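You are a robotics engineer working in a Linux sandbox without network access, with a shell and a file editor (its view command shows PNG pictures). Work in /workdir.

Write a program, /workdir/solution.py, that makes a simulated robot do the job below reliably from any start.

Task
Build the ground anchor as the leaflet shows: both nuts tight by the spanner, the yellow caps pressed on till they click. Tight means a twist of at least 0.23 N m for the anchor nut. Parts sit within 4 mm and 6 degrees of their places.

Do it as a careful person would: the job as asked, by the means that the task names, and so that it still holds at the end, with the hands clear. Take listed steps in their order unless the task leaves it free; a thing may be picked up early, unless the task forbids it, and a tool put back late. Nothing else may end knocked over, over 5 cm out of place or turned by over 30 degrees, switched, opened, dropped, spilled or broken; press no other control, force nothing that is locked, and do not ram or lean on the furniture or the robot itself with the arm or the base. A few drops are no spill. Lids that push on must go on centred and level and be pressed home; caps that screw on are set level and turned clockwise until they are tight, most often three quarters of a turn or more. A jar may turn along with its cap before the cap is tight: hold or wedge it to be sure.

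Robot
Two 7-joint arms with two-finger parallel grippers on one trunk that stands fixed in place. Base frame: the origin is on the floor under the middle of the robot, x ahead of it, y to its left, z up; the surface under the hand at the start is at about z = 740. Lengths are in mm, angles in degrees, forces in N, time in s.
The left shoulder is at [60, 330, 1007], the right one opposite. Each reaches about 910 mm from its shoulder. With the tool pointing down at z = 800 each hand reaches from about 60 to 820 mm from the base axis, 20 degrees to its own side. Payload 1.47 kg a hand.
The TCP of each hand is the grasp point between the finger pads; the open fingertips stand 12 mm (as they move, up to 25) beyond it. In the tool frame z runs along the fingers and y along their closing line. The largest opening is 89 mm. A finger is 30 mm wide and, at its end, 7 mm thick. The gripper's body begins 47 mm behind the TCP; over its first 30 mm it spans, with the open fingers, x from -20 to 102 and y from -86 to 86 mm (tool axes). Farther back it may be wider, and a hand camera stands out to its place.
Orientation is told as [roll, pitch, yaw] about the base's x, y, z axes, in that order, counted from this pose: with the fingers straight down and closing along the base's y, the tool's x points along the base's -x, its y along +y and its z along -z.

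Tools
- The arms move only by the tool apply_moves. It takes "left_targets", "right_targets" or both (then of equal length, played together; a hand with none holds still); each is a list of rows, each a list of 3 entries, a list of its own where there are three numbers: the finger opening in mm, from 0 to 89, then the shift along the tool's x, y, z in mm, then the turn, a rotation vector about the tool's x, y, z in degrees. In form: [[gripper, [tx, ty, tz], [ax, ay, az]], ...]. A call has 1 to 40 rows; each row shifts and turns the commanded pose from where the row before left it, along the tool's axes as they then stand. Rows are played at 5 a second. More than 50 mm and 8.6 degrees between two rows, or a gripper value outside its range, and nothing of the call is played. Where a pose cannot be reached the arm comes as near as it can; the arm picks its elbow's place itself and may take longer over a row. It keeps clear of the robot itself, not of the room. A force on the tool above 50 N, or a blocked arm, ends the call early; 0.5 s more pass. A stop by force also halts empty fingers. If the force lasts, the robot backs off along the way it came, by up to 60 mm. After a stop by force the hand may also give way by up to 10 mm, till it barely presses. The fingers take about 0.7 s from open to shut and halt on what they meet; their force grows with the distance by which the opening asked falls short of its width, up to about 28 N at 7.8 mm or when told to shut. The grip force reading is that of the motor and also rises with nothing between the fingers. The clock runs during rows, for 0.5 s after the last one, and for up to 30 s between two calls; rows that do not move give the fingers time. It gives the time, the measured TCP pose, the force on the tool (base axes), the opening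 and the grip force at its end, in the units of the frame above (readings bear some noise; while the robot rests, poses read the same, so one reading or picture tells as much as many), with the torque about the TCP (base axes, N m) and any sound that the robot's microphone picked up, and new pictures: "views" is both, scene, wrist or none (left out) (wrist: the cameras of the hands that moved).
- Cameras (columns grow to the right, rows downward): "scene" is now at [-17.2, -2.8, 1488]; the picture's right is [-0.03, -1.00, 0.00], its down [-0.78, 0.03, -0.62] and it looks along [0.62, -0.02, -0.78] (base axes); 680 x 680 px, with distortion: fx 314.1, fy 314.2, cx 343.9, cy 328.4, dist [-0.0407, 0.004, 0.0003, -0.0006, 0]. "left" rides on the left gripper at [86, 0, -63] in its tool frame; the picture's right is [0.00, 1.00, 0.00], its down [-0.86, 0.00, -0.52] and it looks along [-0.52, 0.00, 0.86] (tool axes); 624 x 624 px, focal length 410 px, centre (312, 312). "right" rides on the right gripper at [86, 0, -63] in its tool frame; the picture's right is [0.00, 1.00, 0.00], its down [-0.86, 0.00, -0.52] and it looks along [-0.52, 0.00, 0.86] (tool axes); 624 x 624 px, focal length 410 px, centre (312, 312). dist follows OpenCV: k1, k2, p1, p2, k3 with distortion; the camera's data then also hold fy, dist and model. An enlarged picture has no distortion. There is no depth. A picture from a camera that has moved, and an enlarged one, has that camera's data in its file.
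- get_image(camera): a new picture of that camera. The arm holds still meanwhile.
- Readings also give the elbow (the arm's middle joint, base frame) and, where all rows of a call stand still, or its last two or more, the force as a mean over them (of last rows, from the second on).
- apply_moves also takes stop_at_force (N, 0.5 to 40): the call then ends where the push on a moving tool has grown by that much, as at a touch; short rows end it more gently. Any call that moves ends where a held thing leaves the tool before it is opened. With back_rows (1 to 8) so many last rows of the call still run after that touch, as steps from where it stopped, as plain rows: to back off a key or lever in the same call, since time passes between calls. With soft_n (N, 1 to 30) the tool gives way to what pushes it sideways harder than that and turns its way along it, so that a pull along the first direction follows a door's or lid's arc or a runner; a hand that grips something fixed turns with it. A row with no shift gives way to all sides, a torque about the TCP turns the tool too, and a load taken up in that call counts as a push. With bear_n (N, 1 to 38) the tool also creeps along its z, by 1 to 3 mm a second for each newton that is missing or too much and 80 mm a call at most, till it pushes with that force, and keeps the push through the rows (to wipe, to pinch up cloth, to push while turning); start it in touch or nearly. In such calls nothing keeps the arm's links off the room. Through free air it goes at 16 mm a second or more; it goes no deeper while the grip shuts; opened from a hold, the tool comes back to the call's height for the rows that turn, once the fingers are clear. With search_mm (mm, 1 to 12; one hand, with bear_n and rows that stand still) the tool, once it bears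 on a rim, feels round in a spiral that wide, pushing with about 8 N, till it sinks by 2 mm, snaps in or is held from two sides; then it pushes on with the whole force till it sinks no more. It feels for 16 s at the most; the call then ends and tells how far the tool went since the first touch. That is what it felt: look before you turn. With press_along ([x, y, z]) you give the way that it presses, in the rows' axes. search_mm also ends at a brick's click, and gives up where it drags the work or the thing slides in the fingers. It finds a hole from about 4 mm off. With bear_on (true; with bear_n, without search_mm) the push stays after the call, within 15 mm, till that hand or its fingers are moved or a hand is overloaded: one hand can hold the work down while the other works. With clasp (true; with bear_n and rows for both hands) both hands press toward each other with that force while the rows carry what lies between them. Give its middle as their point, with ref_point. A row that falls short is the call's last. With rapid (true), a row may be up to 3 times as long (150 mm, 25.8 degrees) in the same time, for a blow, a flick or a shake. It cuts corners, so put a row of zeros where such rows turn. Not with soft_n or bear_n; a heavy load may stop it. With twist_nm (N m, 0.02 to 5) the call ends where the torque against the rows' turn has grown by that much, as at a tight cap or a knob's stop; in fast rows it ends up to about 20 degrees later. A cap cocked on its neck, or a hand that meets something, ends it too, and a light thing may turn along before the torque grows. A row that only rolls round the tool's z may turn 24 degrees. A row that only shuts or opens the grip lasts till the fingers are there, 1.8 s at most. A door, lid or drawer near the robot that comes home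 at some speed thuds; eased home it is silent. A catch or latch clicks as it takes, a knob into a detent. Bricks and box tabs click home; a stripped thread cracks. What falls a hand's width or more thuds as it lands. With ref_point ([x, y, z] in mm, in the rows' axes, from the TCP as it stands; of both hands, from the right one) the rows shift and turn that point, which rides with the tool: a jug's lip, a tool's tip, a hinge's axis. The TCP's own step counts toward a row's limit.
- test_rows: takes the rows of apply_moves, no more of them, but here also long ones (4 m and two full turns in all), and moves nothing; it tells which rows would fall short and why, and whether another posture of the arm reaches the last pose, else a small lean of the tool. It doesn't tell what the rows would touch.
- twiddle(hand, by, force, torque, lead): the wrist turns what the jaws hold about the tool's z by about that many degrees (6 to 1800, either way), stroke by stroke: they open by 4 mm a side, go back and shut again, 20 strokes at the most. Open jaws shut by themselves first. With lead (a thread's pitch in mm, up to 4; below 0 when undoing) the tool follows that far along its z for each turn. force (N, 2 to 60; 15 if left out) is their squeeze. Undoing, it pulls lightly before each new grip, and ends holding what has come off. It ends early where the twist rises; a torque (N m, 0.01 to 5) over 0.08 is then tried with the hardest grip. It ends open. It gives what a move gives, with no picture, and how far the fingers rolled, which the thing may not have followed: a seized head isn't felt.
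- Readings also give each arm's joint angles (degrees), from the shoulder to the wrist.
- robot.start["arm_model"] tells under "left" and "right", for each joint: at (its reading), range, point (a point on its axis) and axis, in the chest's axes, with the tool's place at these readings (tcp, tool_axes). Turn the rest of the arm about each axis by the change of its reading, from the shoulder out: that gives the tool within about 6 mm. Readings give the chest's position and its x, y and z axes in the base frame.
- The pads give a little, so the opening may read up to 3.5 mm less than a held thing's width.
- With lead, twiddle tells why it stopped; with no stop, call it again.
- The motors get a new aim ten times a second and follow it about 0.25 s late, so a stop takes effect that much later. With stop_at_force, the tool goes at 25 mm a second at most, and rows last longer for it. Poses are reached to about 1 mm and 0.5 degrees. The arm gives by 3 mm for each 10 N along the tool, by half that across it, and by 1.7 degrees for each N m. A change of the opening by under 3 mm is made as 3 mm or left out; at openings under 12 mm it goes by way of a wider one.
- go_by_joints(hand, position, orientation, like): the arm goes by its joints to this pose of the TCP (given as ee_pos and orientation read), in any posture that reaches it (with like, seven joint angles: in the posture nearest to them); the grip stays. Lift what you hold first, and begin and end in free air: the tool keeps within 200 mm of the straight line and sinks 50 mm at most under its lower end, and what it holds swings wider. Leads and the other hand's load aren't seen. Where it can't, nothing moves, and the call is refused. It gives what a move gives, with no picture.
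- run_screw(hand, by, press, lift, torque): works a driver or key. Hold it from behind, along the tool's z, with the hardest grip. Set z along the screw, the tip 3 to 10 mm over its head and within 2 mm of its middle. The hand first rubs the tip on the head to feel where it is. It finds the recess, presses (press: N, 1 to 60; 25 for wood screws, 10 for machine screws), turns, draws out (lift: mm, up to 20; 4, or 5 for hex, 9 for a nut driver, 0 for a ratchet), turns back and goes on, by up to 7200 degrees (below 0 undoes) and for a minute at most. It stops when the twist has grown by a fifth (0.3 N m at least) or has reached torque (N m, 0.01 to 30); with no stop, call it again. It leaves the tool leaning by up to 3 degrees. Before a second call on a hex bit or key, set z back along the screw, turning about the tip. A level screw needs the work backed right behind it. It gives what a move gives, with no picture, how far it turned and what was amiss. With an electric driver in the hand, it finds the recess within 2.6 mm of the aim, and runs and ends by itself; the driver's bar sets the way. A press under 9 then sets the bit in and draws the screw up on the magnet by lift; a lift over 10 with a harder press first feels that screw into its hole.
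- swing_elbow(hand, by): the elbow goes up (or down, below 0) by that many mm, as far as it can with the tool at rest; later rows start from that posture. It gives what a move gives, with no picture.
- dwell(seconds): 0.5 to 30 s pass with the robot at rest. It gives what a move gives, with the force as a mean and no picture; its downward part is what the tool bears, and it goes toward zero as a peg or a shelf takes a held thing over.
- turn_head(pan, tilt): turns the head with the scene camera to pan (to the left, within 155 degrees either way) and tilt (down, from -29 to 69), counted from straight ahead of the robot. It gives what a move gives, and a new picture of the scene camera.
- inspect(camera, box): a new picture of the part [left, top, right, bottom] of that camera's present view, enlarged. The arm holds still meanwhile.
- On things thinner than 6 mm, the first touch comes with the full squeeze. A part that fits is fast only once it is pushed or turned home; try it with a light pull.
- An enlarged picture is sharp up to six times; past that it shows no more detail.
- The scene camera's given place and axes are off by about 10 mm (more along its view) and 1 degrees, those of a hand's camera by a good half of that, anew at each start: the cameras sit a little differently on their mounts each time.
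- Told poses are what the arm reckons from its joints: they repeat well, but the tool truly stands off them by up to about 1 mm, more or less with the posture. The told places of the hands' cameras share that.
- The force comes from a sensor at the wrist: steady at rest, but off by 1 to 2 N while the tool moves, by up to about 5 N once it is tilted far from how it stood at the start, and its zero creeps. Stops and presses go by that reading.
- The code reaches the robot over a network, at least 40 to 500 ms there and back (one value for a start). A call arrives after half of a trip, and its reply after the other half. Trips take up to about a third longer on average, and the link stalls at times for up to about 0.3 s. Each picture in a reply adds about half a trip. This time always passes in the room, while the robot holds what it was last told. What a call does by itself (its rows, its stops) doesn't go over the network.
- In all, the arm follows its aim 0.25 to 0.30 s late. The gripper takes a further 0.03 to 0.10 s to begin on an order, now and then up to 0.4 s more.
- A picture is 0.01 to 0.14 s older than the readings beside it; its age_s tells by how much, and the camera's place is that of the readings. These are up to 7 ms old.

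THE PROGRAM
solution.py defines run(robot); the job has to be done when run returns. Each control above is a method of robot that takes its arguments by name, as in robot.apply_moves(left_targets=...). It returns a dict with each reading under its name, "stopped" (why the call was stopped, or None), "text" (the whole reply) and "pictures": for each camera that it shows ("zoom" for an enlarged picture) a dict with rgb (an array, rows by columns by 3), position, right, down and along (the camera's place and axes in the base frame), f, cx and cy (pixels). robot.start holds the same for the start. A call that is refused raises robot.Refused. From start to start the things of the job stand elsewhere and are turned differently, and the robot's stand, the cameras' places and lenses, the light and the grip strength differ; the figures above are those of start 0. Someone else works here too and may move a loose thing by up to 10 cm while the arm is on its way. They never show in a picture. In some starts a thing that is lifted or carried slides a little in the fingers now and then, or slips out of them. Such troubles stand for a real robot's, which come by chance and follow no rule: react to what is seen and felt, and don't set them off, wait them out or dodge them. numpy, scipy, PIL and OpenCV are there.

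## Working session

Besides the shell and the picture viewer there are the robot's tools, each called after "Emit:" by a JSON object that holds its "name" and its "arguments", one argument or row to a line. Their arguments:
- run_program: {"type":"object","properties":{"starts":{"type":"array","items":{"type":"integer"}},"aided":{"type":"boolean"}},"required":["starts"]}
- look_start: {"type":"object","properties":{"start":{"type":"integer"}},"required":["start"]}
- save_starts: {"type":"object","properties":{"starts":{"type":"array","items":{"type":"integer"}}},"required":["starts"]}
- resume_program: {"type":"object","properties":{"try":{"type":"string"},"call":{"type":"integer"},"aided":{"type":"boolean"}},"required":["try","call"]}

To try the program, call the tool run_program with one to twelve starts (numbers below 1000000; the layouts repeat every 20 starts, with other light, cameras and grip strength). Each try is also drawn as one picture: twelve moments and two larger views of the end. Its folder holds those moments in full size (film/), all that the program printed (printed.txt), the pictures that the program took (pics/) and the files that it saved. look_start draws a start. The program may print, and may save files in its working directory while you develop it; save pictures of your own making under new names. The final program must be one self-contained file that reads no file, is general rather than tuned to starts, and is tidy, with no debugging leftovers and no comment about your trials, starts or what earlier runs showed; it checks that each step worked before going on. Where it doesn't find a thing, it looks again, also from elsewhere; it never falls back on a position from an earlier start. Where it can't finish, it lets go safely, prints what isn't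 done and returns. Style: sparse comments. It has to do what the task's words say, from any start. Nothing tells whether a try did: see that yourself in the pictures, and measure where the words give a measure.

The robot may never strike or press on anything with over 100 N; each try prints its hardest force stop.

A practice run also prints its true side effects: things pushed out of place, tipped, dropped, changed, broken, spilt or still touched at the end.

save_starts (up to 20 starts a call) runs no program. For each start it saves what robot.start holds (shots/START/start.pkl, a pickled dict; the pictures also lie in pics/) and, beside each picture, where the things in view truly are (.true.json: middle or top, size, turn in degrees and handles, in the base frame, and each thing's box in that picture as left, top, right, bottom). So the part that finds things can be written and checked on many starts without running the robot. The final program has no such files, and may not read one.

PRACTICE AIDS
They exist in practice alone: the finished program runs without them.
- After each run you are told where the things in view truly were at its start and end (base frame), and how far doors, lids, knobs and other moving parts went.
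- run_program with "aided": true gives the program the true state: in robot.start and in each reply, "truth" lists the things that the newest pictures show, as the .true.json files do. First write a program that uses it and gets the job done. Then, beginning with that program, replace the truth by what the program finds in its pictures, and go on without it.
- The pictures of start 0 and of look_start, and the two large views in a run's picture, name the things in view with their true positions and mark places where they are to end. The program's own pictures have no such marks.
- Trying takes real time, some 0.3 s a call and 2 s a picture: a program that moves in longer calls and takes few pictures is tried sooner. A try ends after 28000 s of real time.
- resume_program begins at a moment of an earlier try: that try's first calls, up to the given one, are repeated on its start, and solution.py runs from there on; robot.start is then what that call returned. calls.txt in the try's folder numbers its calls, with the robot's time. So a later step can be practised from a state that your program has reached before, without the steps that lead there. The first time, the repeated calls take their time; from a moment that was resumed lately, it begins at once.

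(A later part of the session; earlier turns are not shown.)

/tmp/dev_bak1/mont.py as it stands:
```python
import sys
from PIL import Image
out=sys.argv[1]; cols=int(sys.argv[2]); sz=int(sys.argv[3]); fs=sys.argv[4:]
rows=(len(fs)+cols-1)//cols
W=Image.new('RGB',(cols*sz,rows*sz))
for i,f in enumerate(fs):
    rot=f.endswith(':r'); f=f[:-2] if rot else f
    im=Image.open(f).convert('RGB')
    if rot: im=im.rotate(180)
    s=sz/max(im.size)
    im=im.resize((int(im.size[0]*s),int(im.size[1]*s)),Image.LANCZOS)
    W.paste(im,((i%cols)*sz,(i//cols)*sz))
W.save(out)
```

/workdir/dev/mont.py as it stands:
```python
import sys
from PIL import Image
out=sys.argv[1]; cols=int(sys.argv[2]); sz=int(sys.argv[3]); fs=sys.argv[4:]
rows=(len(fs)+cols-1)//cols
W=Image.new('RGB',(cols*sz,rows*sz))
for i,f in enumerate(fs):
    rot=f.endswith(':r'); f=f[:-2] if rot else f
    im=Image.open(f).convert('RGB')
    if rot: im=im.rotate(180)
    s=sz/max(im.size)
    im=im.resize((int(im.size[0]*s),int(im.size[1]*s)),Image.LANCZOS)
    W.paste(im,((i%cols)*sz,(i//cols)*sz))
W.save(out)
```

Emit:
{"name": "run_program", "arguments": {
  "starts": [20,21,24,25,26,27,28,29,31,32,33,35]
}}

```text
start 20: the program ran to its end; ended at 878 s after 261 calls; force stops 0; side effects: pressed on wallx- with the arm or base; picture: runs/018_start20/film.png
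truly, at the start (base frame, mm): anchor ring middle [471.0, 238.0, 763.0], turned 157.0 degrees; ring clamp middle [335.0, 220.0, 758.0], turned -158.0 degrees; thick washer middle [480.0, -95.0, 760.0], turned -90.0 degrees; thick washer middle [480.0, -165.0, 760.0], turned -90.0 degrees; anchor nut middle [410.0, -95.0, 761.0], turned -90.0 degrees; nut cap middle [327.0, -89.0, 759.0], turned -117.0 degrees; anchor nut middle [410.0, -165.0, 761.0], turned -90.0 degrees; nut cap middle [348.0, -148.0, 759.0], turned -13.0 degrees; anchor slab middle [412.0, 70.0, 789.0], turned -90.0 degrees; fitting spanner middle [280.0, 39.0, 764.0], turned -90.0 degrees; ground anchor board middle [390.0, 70.0, 752.0], turned -90.0 degrees; anchor leaflet middle [677.0, 176.0, 873.0], turned -85.0 degrees
truly, at the end (base frame, mm): anchor ring middle [393.0, 70.0, 799.0], turned -91.0 degrees; ring clamp middle [435.0, 71.0, 805.0], turned -90.0 degrees; thick washer middle [445.0, 93.0, 813.0], turned -156.0 degrees; thick washer middle [445.0, 49.0, 813.0], turned -161.0 degrees; anchor nut middle [445.0, 92.0, 819.0], turned -142.0 degrees; nut cap middle [327.0, -89.0, 759.0], turned -117.0 degrees; anchor nut middle [445.0, 48.0, 819.0], turned -21.0 degrees; nut cap middle [348.0, -148.0, 759.0], turned -13.0 degrees; fitting spanner middle [302.0, -40.0, 754.0], turned -7.0 degrees; anchor slab middle [413.0, 70.0, 789.0], turned -90.0 degrees; ground anchor board middle [390.0, 70.0, 752.0], turned -90.0 degrees
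the left nut tightened: the rivets could not be made out
the left nut tightened: a move was cut short
the left nut tightened: the rivets could not be made out
the left nut tightened: the rivets could not be made out
the left nut tightened: the rivets could not be made out
the left nut tightened: the rivets could not be made out
not done: the left nut tightened
not done: the right nut tightened
not done: the spanner put back
not done: the left cap pressed on
not done: the right cap pressed on
END left 5 t 877.7 real 1006 cpu 25

start 21: the program ran to its end; ended at 442 s after 263 calls; force stops 0; side effects: none; picture: runs/018_start21/film.png
truly, at the start (base frame, mm): anchor ring middle [507.0, 201.0, 761.0], turned 170.0 degrees; ring clamp middle [376.0, 186.0, 758.0], turned 55.0 degrees; thick washer middle [530.0, -145.0, 760.0], turned -90.0 degrees; thick washer middle [530.0, -215.0, 760.0], turned -90.0 degrees; anchor nut middle [460.0, -145.0, 761.0], turned -90.0 degrees; nut cap middle [415.0, -142.0, 759.0], turned 130.0 degrees; anchor nut middle [460.0, -215.0, 761.0], turned -90.0 degrees; nut cap middle [389.0, -194.0, 759.0], turned -78.0 degrees; anchor slab middle [462.0, 20.0, 789.0], turned -90.0 degrees; ground anchor board middle [440.0, 20.0, 752.0], turned -90.0 degrees; fitting spanner middle [330.0, -11.0, 764.0], turned -90.0 degrees; anchor leaflet middle [746.0, 18.0, 873.0], turned -83.0 degrees
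truly, at the end (base frame, mm): anchor ring middle [507.0, 201.0, 761.0], turned 170.0 degrees; ring clamp middle [376.0, 186.0, 758.0], turned 55.0 degrees; thick washer middle [530.0, -145.0, 760.0], turned -90.0 degrees; thick washer middle [530.0, -215.0, 760.0], turned -90.0 degrees; anchor nut middle [460.0, -145.0, 761.0], turned -90.0 degrees; nut cap middle [415.0, -142.0, 759.0], turned 130.0 degrees; anchor nut middle [460.0, -215.0, 761.0], turned -90.0 degrees; nut cap middle [389.0, -194.0, 759.0], turned -78.0 degrees
the ring laid in its groove: no ring could be picked up
the ring laid in its groove: no ring could be picked up
the ring laid in its groove: no ring could be picked up
the ring laid in its groove: no ring could be picked up
the ring laid in its groove: no ring could be picked up
the ring laid in its groove: no ring could be picked up
not done: the ring laid in its groove
not done: the clamp put on
not done: the left washer put on
not done: the right washer put on
not done: the left nut run down
not done: the right nut run down
not done: the left nut tightened
not done: the right nut tightened
not done: the spanner put back
not done: the left cap pressed on
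not done: the right cap pressed on
END left 11 t 442.4 real 330 cpu 38

start 24: the program ran to its end; ended at 1260 s after 511 calls; force stops 0; side effects: none; picture: runs/018_start24/film.png
truly, at the start (base frame, mm): anchor ring middle [464.0, 280.0, 765.0], turned -90.0 degrees; ring clamp middle [366.0, 264.0, 758.0], turned 131.0 degrees; thick washer middle [480.0, -95.0, 760.0], turned -90.0 degrees; thick washer middle [480.0, -165.0, 760.0], turned -90.0 degrees; anchor nut middle [410.0, -95.0, 761.0], turned -90.0 degrees; nut cap middle [355.0, -65.0, 759.0], turned -151.0 degrees; anchor nut middle [410.0, -165.0, 761.0], turned -90.0 degrees; nut cap middle [366.0, -166.0, 759.0], turned 46.0 degrees; anchor slab middle [412.0, 70.0, 789.0], turned -90.0 degrees; ground anchor board middle [390.0, 70.0, 752.0], turned -90.0 degrees; fitting spanner middle [280.0, 39.0, 764.0], turned -90.0 degrees; anchor leaflet middle [696.0, 137.0, 873.0], turned -100.0 degrees
truly, at the end (base frame, mm): anchor ring middle [394.0, 70.0, 799.0], turned -90.0 degrees; ring clamp middle [436.0, 72.0, 805.0], turned -90.0 degrees; thick washer middle [445.0, 93.0, 813.0], turned -161.0 degrees; thick washer middle [445.0, 48.0, 813.0], turned -164.0 degrees; anchor nut middle [445.0, 93.0, 819.0], turned -162.0 degrees; nut cap middle [445.0, 93.0, 824.0], turned -106.0 degrees; anchor nut middle [445.0, 49.0, 819.0], turned -167.0 degrees; nut cap middle [445.0, 49.0, 824.0], turned 106.0 degrees; fitting spanner middle [281.0, 39.0, 764.0], turned -90.0 degrees; anchor slab middle [413.0, 71.0, 789.0], turned -90.0 degrees; ground anchor board middle [390.0, 70.0, 752.0], turned -90.0 degrees
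the left nut run down: the rivets could not be made out
the left nut run down: the rivets could not be made out
the left nut run down: the rivets could not be made out
the left nut run down: the rivets could not be made out
the left nut run down: the rivets could not be made out
the left cap pressed on: a move was cut short
END left 0 t 1259.9 real 1503 cpu 31

start 25: the program ran to its end; ended at 809 s after 321 calls; force stops 0; side effects: none; picture: runs/018_start25/film.png
truly, at the start (base frame, mm): anchor ring middle [514.0, 230.0, 765.0], turned -90.0 degrees; ring clamp middle [405.0, 230.0, 758.0], turned -90.0 degrees; thick washer middle [530.0, -145.0, 760.0], turned -90.0 degrees; thick washer middle [530.0, -215.0, 760.0], turned -90.0 degrees; anchor nut middle [460.0, -145.0, 761.0], turned -90.0 degrees; nut cap middle [373.0, -171.0, 759.0], turned 171.0 degrees; anchor nut middle [460.0, -215.0, 761.0], turned -90.0 degrees; nut cap middle [390.0, -215.0, 759.0], turned -90.0 degrees; anchor slab middle [462.0, 20.0, 789.0], turned -90.0 degrees; ground anchor board middle [440.0, 20.0, 752.0], turned -90.0 degrees; fitting spanner middle [330.0, -11.0, 764.0], turned -90.0 degrees; anchor leaflet middle [738.0, 141.0, 873.0], turned -95.0 degrees
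truly, at the end (base frame, mm): anchor ring middle [443.0, 20.0, 799.0], turned -90.0 degrees; ring clamp middle [485.0, 21.0, 805.0], turned -90.0 degrees; thick washer middle [495.0, 43.0, 813.0], turned -164.0 degrees; thick washer middle [495.0, -1.0, 813.0], turned -163.0 degrees; anchor nut middle [495.0, 43.0, 819.0], turned -102.0 degrees; nut cap middle [495.0, -1.0, 824.0], turned -131.0 degrees; anchor nut middle [495.0, -1.0, 819.0], turned -170.0 degrees; nut cap middle [495.0, 43.0, 824.0], turned -15.0 degrees
END left 0 t 808.7 real 1052 cpu 20

start 26: the program ran to its end; ended at 870 s after 327 calls; force stops 0; side effects: none; picture: runs/018_start26/film.png
truly, at the start (base frame, mm): anchor ring middle [488.0, 260.0, 761.0], turned 94.0 degrees; ring clamp middle [357.0, 203.0, 758.0], turned 144.0 degrees; thick washer middle [480.0, -145.0, 760.0], turned -90.0 degrees; thick washer middle [480.0, -215.0, 760.0], turned -90.0 degrees; anchor nut middle [410.0, -145.0, 761.0], turned -90.0 degrees; nut cap middle [340.0, -145.0, 759.0], turned -90.0 degrees; anchor nut middle [410.0, -215.0, 761.0], turned -90.0 degrees; nut cap middle [328.0, -193.0, 759.0], turned 12.0 degrees; anchor slab middle [412.0, 20.0, 789.0], turned -90.0 degrees; ground anchor board middle [390.0, 20.0, 752.0], turned -90.0 degrees; fitting spanner middle [280.0, -11.0, 764.0], turned -90.0 degrees; anchor leaflet middle [673.0, 89.0, 873.0], turned -91.0 degrees
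truly, at the end (base frame, mm): anchor ring middle [394.0, 20.0, 799.0], turned -90.0 degrees; ring clamp middle [436.0, 21.0, 805.0], turned -90.0 degrees; thick washer middle [445.0, 43.0, 813.0], turned -164.0 degrees; thick washer middle [446.0, -2.0, 813.0], turned -167.0 degrees; anchor nut middle [445.0, 42.0, 819.0], turned -103.0 degrees; nut cap middle [445.0, -2.0, 824.0], turned -30.0 degrees; anchor nut middle [445.0, -2.0, 819.0], turned -45.0 degrees; nut cap middle [445.0, 42.0, 824.0], turned 72.0 degrees
the ring laid in its groove: the rivets could not be made out
END left 0 t 869.7 real 1035 cpu 21

start 27: the program ran to its end; ended at 836 s after 323 calls; force stops 1, the hardest at 92 N; side effects: none; picture: runs/018_start27/film.png
truly, at the start (base frame, mm): anchor ring middle [475.0, 178.0, 761.0], turned -175.0 degrees; ring clamp middle [364.0, 256.0, 758.0], turned -84.0 degrees; thick washer middle [480.0, -145.0, 760.0], turned -90.0 degrees; thick washer middle [480.0, -215.0, 760.0], turned -90.0 degrees; anchor nut middle [410.0, -145.0, 761.0], turned -90.0 degrees; nut cap middle [351.0, -163.0, 759.0], turned -55.0 degrees; anchor nut middle [410.0, -215.0, 761.0], turned -90.0 degrees; nut cap middle [340.0, -215.0, 759.0], turned -90.0 degrees; anchor slab middle [412.0, 20.0, 789.0], turned -90.0 degrees; ground anchor board middle [390.0, 20.0, 752.0], turned -90.0 degrees; fitting spanner middle [280.0, -11.0, 764.0], turned -90.0 degrees; anchor leaflet middle [714.0, 42.0, 873.0], turned -88.0 degrees
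truly, at the end (base frame, mm): anchor ring middle [395.0, 20.0, 799.0], turned -90.0 degrees; ring clamp middle [436.0, 21.0, 805.0], turned -90.0 degrees; thick washer middle [445.0, 43.0, 813.0], turned -158.0 degrees; thick washer middle [445.0, -1.0, 813.0], turned -164.0 degrees; anchor nut middle [445.0, 43.0, 819.0], turned -103.0 degrees; nut cap middle [445.0, -1.0, 824.0], turned 5.0 degrees; anchor nut middle [445.0, -1.0, 819.0], turned -163.0 degrees; nut cap middle [445.0, 43.0, 824.0], turned -30.0 degrees
the left nut tightened: a move was cut short
END left 0 t 835.5 real 1040 cpu 34

start 28: the program crashed; ended at 277 s after 177 calls; force stops 0; side effects: none; picture: runs/018_start28/film.png
truly, at the start (base frame, mm): anchor ring middle [484.0, 231.0, 765.0], turned 51.0 degrees; ring clamp middle [346.0, 175.0, 758.0], turned -146.0 degrees; thick washer middle [480.0, -145.0, 760.0], turned -90.0 degrees; thick washer middle [480.0, -215.0, 760.0], turned -90.0 degrees; anchor nut middle [410.0, -145.0, 761.0], turned -90.0 degrees; nut cap middle [341.0, -124.0, 759.0], turned 113.0 degrees; anchor nut middle [410.0, -215.0, 761.0], turned -90.0 degrees; nut cap middle [340.0, -215.0, 759.0], turned -90.0 degrees; anchor slab middle [412.0, 20.0, 789.0], turned -90.0 degrees; ground anchor board middle [390.0, 20.0, 752.0], turned -90.0 degrees; fitting spanner middle [280.0, -11.0, 764.0], turned -90.0 degrees; anchor leaflet middle [696.0, -36.0, 873.0], turned -90.0 degrees
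truly, at the end (base frame, mm): anchor ring middle [484.0, 231.0, 765.0], turned 51.0 degrees; ring clamp middle [346.0, 175.0, 758.0], turned -146.0 degrees; thick washer middle [480.0, -145.0, 760.0], turned -90.0 degrees; thick washer middle [480.0, -215.0, 760.0], turned -90.0 degrees; anchor nut middle [410.0, -145.0, 761.0], turned -90.0 degrees; nut cap middle [341.0, -124.0, 759.0], turned 113.0 degrees; anchor nut middle [410.0, -215.0, 761.0], turned -90.0 degrees; nut cap middle [340.0, -215.0, 759.0], turned -90.0 degrees
the ring laid in its groove: the rivets could not be made out
the ring laid in its groove: the rivets could not be made out
the ring laid in its groove: the rivets could not be made out
the ring laid in its groove: the rivets could not be made out
the ring laid in its groove: the rivets could not be made out
the ring laid in its groove: the rivets could not be made out
not done: the ring laid in its groove
not done: the clamp put on
not done: the left washer put on
not done: the right washer put on
not done: the left nut run down
not done: the right nut run down
not done: the left nut tightened
not done: the right nut tightened
not done: the spanner put back
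not done: the left cap pressed on
not done: the right cap pressed on
Traceback (most recent call last):
  File "solution.py", line 1321, in run
    print('END left', len(_S['job'].steps), 't', max(a.reply['time_s'] for a in (_S['job'].left, _S['job'].right)), 'real %.0f cpu %.0f' % (_time.time() - _T0, _time.process_time()))
                          ^^^^^^^^^^^^^^^
AttributeError: 'NoneType' object has no attribute 'steps'

start 29: the program ran to its end; ended at 1187 s after 488 calls; force stops 0; side effects: none; picture: runs/018_start29/film.png
truly, at the start (base frame, mm): anchor ring middle [488.0, 208.0, 763.0], turned -114.0 degrees; ring clamp middle [320.0, 207.0, 758.0], turned -174.0 degrees; thick washer middle [480.0, -145.0, 760.0], turned -90.0 degrees; thick washer middle [480.0, -215.0, 760.0], turned -90.0 degrees; anchor nut middle [410.0, -145.0, 761.0], turned -90.0 degrees; nut cap middle [354.0, -132.0, 759.0], turned -143.0 degrees; anchor nut middle [410.0, -215.0, 761.0], turned -90.0 degrees; nut cap middle [356.0, -203.0, 759.0], turned -155.0 degrees; anchor slab middle [412.0, 20.0, 789.0], turned -90.0 degrees; ground anchor board middle [390.0, 20.0, 752.0], turned -90.0 degrees; fitting spanner middle [280.0, -11.0, 764.0], turned -90.0 degrees; anchor leaflet middle [715.0, -1.0, 873.0], turned -95.0 degrees
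truly, at the end (base frame, mm): anchor ring middle [395.0, 19.0, 799.0], turned -90.0 degrees; ring clamp middle [436.0, 21.0, 805.0], turned -90.0 degrees; thick washer middle [446.0, 42.0, 813.0], turned -160.0 degrees; thick washer middle [445.0, -1.0, 813.0], turned -163.0 degrees; anchor nut middle [445.0, 43.0, 819.0], turned -81.0 degrees; nut cap middle [354.0, -132.0, 759.0], turned -143.0 degrees; anchor nut middle [445.0, -1.0, 819.0], turned -21.0 degrees; nut cap middle [356.0, -203.0, 759.0], turned -155.0 degrees
the left nut run down: the rivets could not be made out
the left nut run down: the rivets could not be made out
the left nut run down: the rivets could not be made out
the left nut run down: the rivets could not be made out
the left nut tightened: the rivets could not be made out
the left nut tightened: the rivets could not be made out
the left nut tightened: the rivets could not be made out
the left nut tightened: the rivets could not be made out
the left nut tightened: the rivets could not be made out
the left nut tightened: the rivets could not be made out
not done: the left nut tightened
not done: the right nut tightened
not done: the spanner put back
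not done: the left cap pressed on
not done: the right cap pressed on
END left 5 t 1186.5 real 1302 cpu 57

start 31: the program ran to its end; ended at 1279 s after 508 calls; force stops 0; side effects: none; picture: runs/018_start31/film.png
truly, at the start (base frame, mm): anchor ring middle [567.0, 261.0, 761.0], turned 166.0 degrees; ring clamp middle [434.0, 264.0, 758.0], turned 20.0 degrees; thick washer middle [580.0, -95.0, 760.0], turned -90.0 degrees; thick washer middle [580.0, -165.0, 760.0], turned -90.0 degrees; anchor nut middle [510.0, -95.0, 761.0], turned -90.0 degrees; nut cap middle [451.0, -110.0, 759.0], turned -54.0 degrees; anchor nut middle [510.0, -165.0, 761.0], turned -90.0 degrees; nut cap middle [440.0, -165.0, 759.0], turned -90.0 degrees; fitting spanner middle [380.0, 39.0, 764.0], turned -90.0 degrees; anchor slab middle [512.0, 70.0, 789.0], turned -90.0 degrees; ground anchor board middle [490.0, 70.0, 752.0], turned -90.0 degrees
truly, at the end (base frame, mm): anchor ring middle [495.0, 71.0, 799.0], turned -90.0 degrees; ring clamp middle [536.0, 70.0, 805.0], turned -90.0 degrees; thick washer middle [545.0, 92.0, 813.0], turned -160.0 degrees; thick washer middle [546.0, 48.0, 813.0], turned -166.0 degrees; anchor nut middle [546.0, 92.0, 819.0], turned 136.0 degrees; nut cap middle [546.0, 48.0, 824.0], turned 15.0 degrees; anchor nut middle [546.0, 48.0, 819.0], turned -168.0 degrees; nut cap middle [546.0, 92.0, 824.0], turned -17.0 degrees
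the clamp put on: a move was cut short
the left nut run down: the rivets could not be made out
the left nut run down: the rivets could not be made out
the left nut run down: the rivets could not be made out
the left nut run down: the rivets could not be made out
the left nut run down: the rivets could not be made out
freeing the right hand: a move was cut short
END left 0 t 1279.3 real 1421 cpu 32

start 32: the program ran to its end; ended at 1087 s after 482 calls; force stops 0; side effects: none; picture: runs/018_start32/film.png
truly, at the start (base frame, mm): anchor ring middle [562.0, 233.0, 765.0], turned -17.0 degrees; ring clamp middle [438.0, 173.0, 758.0], turned 73.0 degrees; thick washer middle [580.0, -145.0, 760.0], turned -90.0 degrees; thick washer middle [580.0, -215.0, 760.0], turned -90.0 degrees; anchor nut middle [510.0, -145.0, 761.0], turned -90.0 degrees; nut cap middle [440.0, -145.0, 759.0], turned -90.0 degrees; anchor nut middle [510.0, -215.0, 761.0], turned -90.0 degrees; nut cap middle [440.0, -215.0, 759.0], turned -90.0 degrees; fitting spanner middle [380.0, -11.0, 764.0], turned -90.0 degrees; anchor slab middle [513.0, 20.0, 789.0], turned -90.0 degrees; ground anchor board middle [490.0, 20.0, 752.0], turned -90.0 degrees
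truly, at the end (base frame, mm): anchor ring middle [494.0, 21.0, 799.0], turned -90.0 degrees; ring clamp middle [536.0, 20.0, 805.0], turned -90.0 degrees; thick washer middle [546.0, 43.0, 813.0], turned -166.0 degrees; thick washer middle [546.0, -2.0, 813.0], turned -167.0 degrees; anchor nut middle [546.0, 42.0, 819.0], turned -104.0 degrees; nut cap middle [546.0, -2.0, 824.0], turned -30.0 degrees; anchor nut middle [546.0, -2.0, 819.0], turned -166.0 degrees; nut cap middle [546.0, 42.0, 824.0], turned -30.0 degrees
the left nut run down: the rivets could not be made out
the left nut run down: the rivets could not be made out
the left nut run down: the rivets could not be made out
the left nut run down: the rivets could not be made out
the left nut run down: the rivets could not be made out
END left 0 t 1086.8 real 1238 cpu 29

start 33: the program ran to its end; ended at 443 s after 235 calls; force stops 0; side effects: none; picture: runs/018_start33/film.png
truly, at the start (base frame, mm): anchor ring middle [445.0, 194.0, 761.0], turned -102.0 degrees; ring clamp middle [355.0, 230.0, 758.0], turned -90.0 degrees; thick washer middle [480.0, -145.0, 760.0], turned -90.0 degrees; thick washer middle [480.0, -215.0, 760.0], turned -90.0 degrees; anchor nut middle [410.0, -145.0, 761.0], turned -90.0 degrees; nut cap middle [364.0, -154.0, 759.0], turned -54.0 degrees; anchor nut middle [410.0, -215.0, 761.0], turned -90.0 degrees; nut cap middle [340.0, -215.0, 759.0], turned -90.0 degrees; anchor slab middle [412.0, 20.0, 789.0], turned -90.0 degrees; ground anchor board middle [390.0, 20.0, 752.0], turned -90.0 degrees; fitting spanner middle [280.0, -11.0, 764.0], turned -90.0 degrees; anchor leaflet middle [706.0, 89.0, 873.0], turned -93.0 degrees
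truly, at the end (base frame, mm): anchor ring middle [393.0, 19.0, 799.0], turned -90.0 degrees; ring clamp middle [436.0, 20.0, 805.0], turned -90.0 degrees; thick washer middle [480.0, -145.0, 760.0], turned -90.0 degrees; thick washer middle [480.0, -215.0, 760.0], turned -90.0 degrees; anchor nut middle [410.0, -145.0, 761.0], turned -90.0 degrees; nut cap middle [364.0, -154.0, 759.0], turned -54.0 degrees; anchor nut middle [410.0, -215.0, 761.0], turned -90.0 degrees; nut cap middle [340.0, -215.0, 759.0], turned -90.0 degrees
the left washer put on: the rivets could not be made out
the left washer put on: the rivets could not be made out
the left washer put on: the rivets could not be made out
the left washer put on: the rivets could not be made out
the left washer put on: the rivets could not be made out
the left washer put on: the rivets could not be made out
not done: the left washer put on
not done: the right washer put on
not done: the left nut run down
not done: the right nut run down
not done: the left nut tightened
not done: the right nut tightened
not done: the spanner put back
not done: the left cap pressed on
not done: the right cap pressed on
END left 9 t 442.6 real 308 cpu 20

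start 35: the program crashed; ended at 127 s after 87 calls; force stops 0; side effects: none; picture: runs/018_start35/film.png
truly, at the start (base frame, mm): anchor ring middle [569.0, 139.0, 765.0], turned 54.0 degrees; ring clamp middle [442.0, 68.0, 758.0], turned 99.0 degrees; thick washer middle [580.0, -245.0, 760.0], turned -90.0 degrees; thick washer middle [580.0, -315.0, 760.0], turned -90.0 degrees; anchor nut middle [510.0, -245.0, 761.0], turned -90.0 degrees; nut cap middle [422.0, -233.0, 759.0], turned 95.0 degrees; anchor nut middle [510.0, -315.0, 761.0], turned -90.0 degrees; nut cap middle [440.0, -315.0, 759.0], turned -90.0 degrees; anchor slab middle [513.0, -80.0, 789.0], turned -90.0 degrees; ground anchor board middle [490.0, -80.0, 752.0], turned -90.0 degrees; fitting spanner middle [381.0, -111.0, 764.0], turned -90.0 degrees; anchor leaflet middle [803.0, 3.0, 873.0], turned -90.0 degrees
truly, at the end (base frame, mm): anchor ring middle [569.0, 139.0, 765.0], turned 54.0 degrees; ring clamp middle [442.0, 68.0, 758.0], turned 99.0 degrees; thick washer middle [580.0, -245.0, 760.0], turned -90.0 degrees; thick washer middle [580.0, -315.0, 760.0], turned -90.0 degrees; anchor nut middle [510.0, -245.0, 761.0], turned -90.0 degrees; nut cap middle [422.0, -233.0, 759.0], turned 95.0 degrees; anchor nut middle [510.0, -315.0, 761.0], turned -90.0 degrees; nut cap middle [440.0, -315.0, 759.0], turned -90.0 degrees; anchor slab middle [513.0, -80.0, 789.0], turned -90.0 degrees; ground anchor board middle [490.0, -80.0, 752.0], turned -90.0 degrees; fitting spanner middle [381.0, -111.0, 764.0], turned -90.0 degrees; anchor leaflet middle [803.0, 3.0, 873.0], turned -90.0 degrees
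the ring laid in its groove: a move was cut short
the ring laid in its groove: a move was cut short
the ring laid in its groove: a move was cut short
the ring laid in its groove: a move was cut short
the ring laid in its groove: a move was cut short
the ring laid in its groove: a move was cut short
not done: the ring laid in its groove
not done: the clamp put on
not done: the left washer put on
not done: the right washer put on
not done: the left nut run down
not done: the right nut run down
not done: the left nut tightened
not done: the right nut tightened
not done: the spanner put back
not done: the left cap pressed on
not done: the right cap pressed on
Traceback (most recent call last):
  File "solution.py", line 1321, in run
    print('END left', len(_S['job'].steps), 't', max(a.reply['time_s'] for a in (_S['job'].left, _S['job'].right)), 'real %.0f cpu %.0f' % (_time.time() - _T0, _time.process_time()))
                          ^^^^^^^^^^^^^^^
AttributeError: 'NoneType' object has no attribute 'steps'
```

```bash
cd /workdir/runs; for d in 018_*; do echo "== $d"; grep -E "^CAL" $d/log.txt | cut -c1-170; grep -E "stopped|heard" $d/log.txt | grep -vE "touch$|sank and bears|twidd|heard: snap" | cut -c1-330 | head -5; done
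```

```text
== 018_start20
CAL left [ 0.67  3.28 12.22] [-0.43  0.22  0.17] [411.17 69.95 792.69 | 0.0 0.0 y0.0] [0.96 0.98 1.06] call 21
CAL right [-0.45 -3.57 -3.52] [-0.12 -0.13 -0.08] [411.62 70.21 793.05 | 0.0 0.0 y0.0] [0.93 1.   1.08] call 80
  #177 t719.9 r apply p[366.1 -221.6 997.6] o[0.8 0.6 -116.4] F[-0.6 -0.3 0.1] T[0.05 -0.09 -0.01] w26.2/0.0 the right forearm leant on something, up to 26 N stops so far: 1 stopped in row 15 (right hand): the arm was blocked (forearm on something outside)
  #203 t771.4 r apply p[362.8 -220.2 1000.3] o[1.1 0.5 -116.4] F[-0.5 -0.3 0.0] T[0.04 -0.07 -0.01] w26.2/0.1 the right forearm leant on something, up to 31 N stops so far: 2 stopped in row 3 (right hand): the arm was blocked (forearm on something outside)
  #218 t803.2 l apply p[413.2 57.9 1038.6] o[-0.1 20.1 90.2] F[-0.3 0.4 -0.9] T[-0.11 -0.02 0.03] w3.8/0.0 stops so far: 2 stopped in row 18 (left hand): the held thing left the tool
  #220 t807.4 r apply p[358.7 -230.8 1006.7] o[1.2 0.9 -116.2] F[-0.3 -0.1 -0.1] T[0.02 -0.03 -0.01] w26.2/0.0 the right forearm leant on something, up to 61 N hardest press of base, trunk or arm so far: 59 N stops so far: 3 stopped in row 4 (right hand): the arm was blocked (forearm on something outside)
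  #230 t820.6 r apply p[360.4 -230.4 1004.6] o[1.1 0.7 -116.3] F[-0.4 0.0 0.0] T[-0.01 -0.06 -0.01] w26.2/0.1 the right forearm leant on something, up to 56 N hardest press of base, trunk or arm so far: 59 N stops so far: 4 stopped in row 3 (right hand): the arm was blocked (forearm on something outside)
== 018_start21
CAL left [-0.12 -5.81 -2.62] [ 0.02 -0.16  0.04] [461.15 20.10 792.60 | 0.0 0.0 y0.0] [0.97 0.98 1.06] call 21
== 018_start24
CAL left [ 2.97 -3.56  2.33] [-0.26 -0.37  0.42] [411.00 70.06 792.44 | 0.0 0.0 y-0.0] [0.9  1.   1.13] call 21
CAL right [-3.81  0.5  -6.7 ] [-0.29  0.65 -0.28] [410.24 69.35 792.36 | 0.0 0.0 y-0.0] [0.91 1.   1.1 ] call 79
  #369 t1031.1 r apply p[365.9 -223.9 998.6] o[0.1 0.0 -117.2] F[-0.5 -0.3 0.0] T[0.03 -0.06 -0.02] w26.5/0.0 the right forearm leant on something, up to 23 N stops so far: 1 stopped in row 15 (right hand): the arm was blocked (forearm on something outside)
  #399 t1080.8 r apply p[362.5 -232.9 1003.1] o[0.4 0.2 -117.0] F[-0.3 -0.2 -0.4] T[0.03 -0.02 -0.01] w26.5/0.0 the right forearm leant on something, up to 47 N hardest press of base, trunk or arm so far: 37 N stops so far: 2 stopped in row 3 (right hand): the arm was blocked (forearm on something outside)
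  #424 t1114.1 r apply p[359.8 -233.3 1005.4] o[0.6 0.3 -115.9] F[-0.7 -0.5 -0.2] T[0.05 -0.09 -0.01] w26.5/0.1 the right forearm leant on something, up to 57 N hardest press of base, trunk or arm so far: 56 N stops so far: 3 stopped in row 3 (right hand): the arm was blocked
  #511 t1259.9 r apply p[364.1 -229.6 997.9] o[0.7 0.8 -139.1] F[0.2 0.6 -0.1] T[-0.09 0.03 -0.01] w60.1/0.1 the right forearm leant on something, up to 59 N hardest press of base, trunk or arm so far: 59 N stops so far: 4 stopped in row 14 (right hand): the arm was blocked (forearm on something outside)
== 018_start25
CAL left [ 2.47 -1.05 -2.27] [ 0.09 -0.59 -0.05] [461.03 20.49 792.63 | 0.0 0.0 y0.0] [0.92 0.99 1.1 ] call 21
CAL right [-0.05 -2.45 -5.38] [ 0.46 -0.29 -0.24] [461.44 20.34 793.31 | 0.0 0.0 y0.1] [0.9  1.01 1.12] call 81
== 018_start26
CAL left [  3.56   5.07 -13.53] [ 0.02  0.5  -0.44] [410.99 20.00 792.60 | 0.0 0.0 y0.1] [1.05 0.96 1.  ] call 50
CAL right [-3.74  3.92 -5.  ] [0.29 0.59 0.86] [410.63 19.89 793.33 | 0.0 0.0 y0.0] [0.95 0.98 1.08] call 118
== 018_start27
CAL left [-3.83 -0.9   1.29] [ 0.04 -0.23 -0.  ] [410.62 20.46 792.19 | 0.0 0.0 y0.0] [0.93 0.99 1.09] call 21
CAL right [ -3.72  -3.91 -12.25] [-0.23 -0.11  0.18] [410.87 20.31 792.63 | 0.0 0.0 y0.0] [0.97 0.99 1.04] call 90
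  #38 t80.3 l apply p[362.4 20.5 819.3] o[-4.0 1.0 88.9] F[-0.1 0.3 -1.7] T[-0.05 0.06 0.0] w14.7/27.6 the left tool went since the first touch: [4.8, 1.4, -3.2] stops so far: 1, the hardest at 92 N stopped in row 3 (left hand): the force on the tool passed its limit at 92 N (the readings are from after the stop)
  #196 t630.4 l apply p[281.8 -13.6 798.9] o[-0.4 0.1 89.9] F[-0.2 -0.3 -0.9] T[0.05 -0.04 0.0] w3.6/0.0 stops so far: 1, the hardest at 92 N stopped in row 1 (left hand): the held thing left the tool
== 018_start28
== 018_start29
CAL left [4.07 7.08 5.79] [ 0.02  0.34 -0.65] [410.56 20.73 792.14 | 0.0 0.0 y0.1] [0.96 0.97 1.08] call 21
CAL right [-0.95  0.42  4.22] [-0.39 -0.29 -0.34] [411.91 20.63 792.77 | 0.0 0.0 y0.0] [0.91 0.98 1.14] call 79
== 018_start31
CAL left [ 0.38 -4.36  6.69] [0.33 0.19 0.13] [510.39 69.79 792.40 | 0.0 0.0 y-0.0] [0.94 0.99 1.08] call 21
CAL right [-0.77  4.22  6.21] [ 0.72 -0.17  0.77] [510.48 70.22 793.39 | 0.0 0.0 y0.0] [0.95 0.99 1.06] call 99
  #48 t111.4 l apply p[478.0 205.0 881.1] o[0.3 -0.2 152.1] F[0.1 0.2 -0.2] T[-0.03 0.03 0.0] w36.8/0.0 stopped in row 10 (left hand): the held thing left the tool
  #305 t625.8 r apply p[509.6 -96.0 861.4] o[0.1 0.1 179.8] F[0.3 -0.4 0.4] T[0.05 0.05 0.01] w8.0/0.1 heard: thud stopped in row 10 (right hand): the held thing left the tool
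== 018_start32
CAL left [ 1.1  -1.19 -3.6 ] [0.43 0.06 0.03] [511.03 20.33 793.25 | 0.0 0.0 y-0.0] [0.92 1.01 1.08] call 21
CAL right [-1.73  1.19  3.14] [-0.34 -0.25 -0.77] [511.07 20.49 793.36 | 0.0 0.0 y-0.0] [0.98 0.99 1.03] call 79
== 018_start33
CAL left [-0.4  -2.09 -4.82] [ 0.17  0.3  -0.12] [410.72 20.18 792.40 | 0.0 0.0 y0.0] [0.96 0.98 1.07] call 21
== 018_start35
```

```bash
cd /workdir; R=runs/018_start28; python3 dev/mont.py /tmp/m.png 5 330 $R/v00[1-9].png $R/v01[0-4].png $R/pics/000_scene.png
```

```text
(no output)
```

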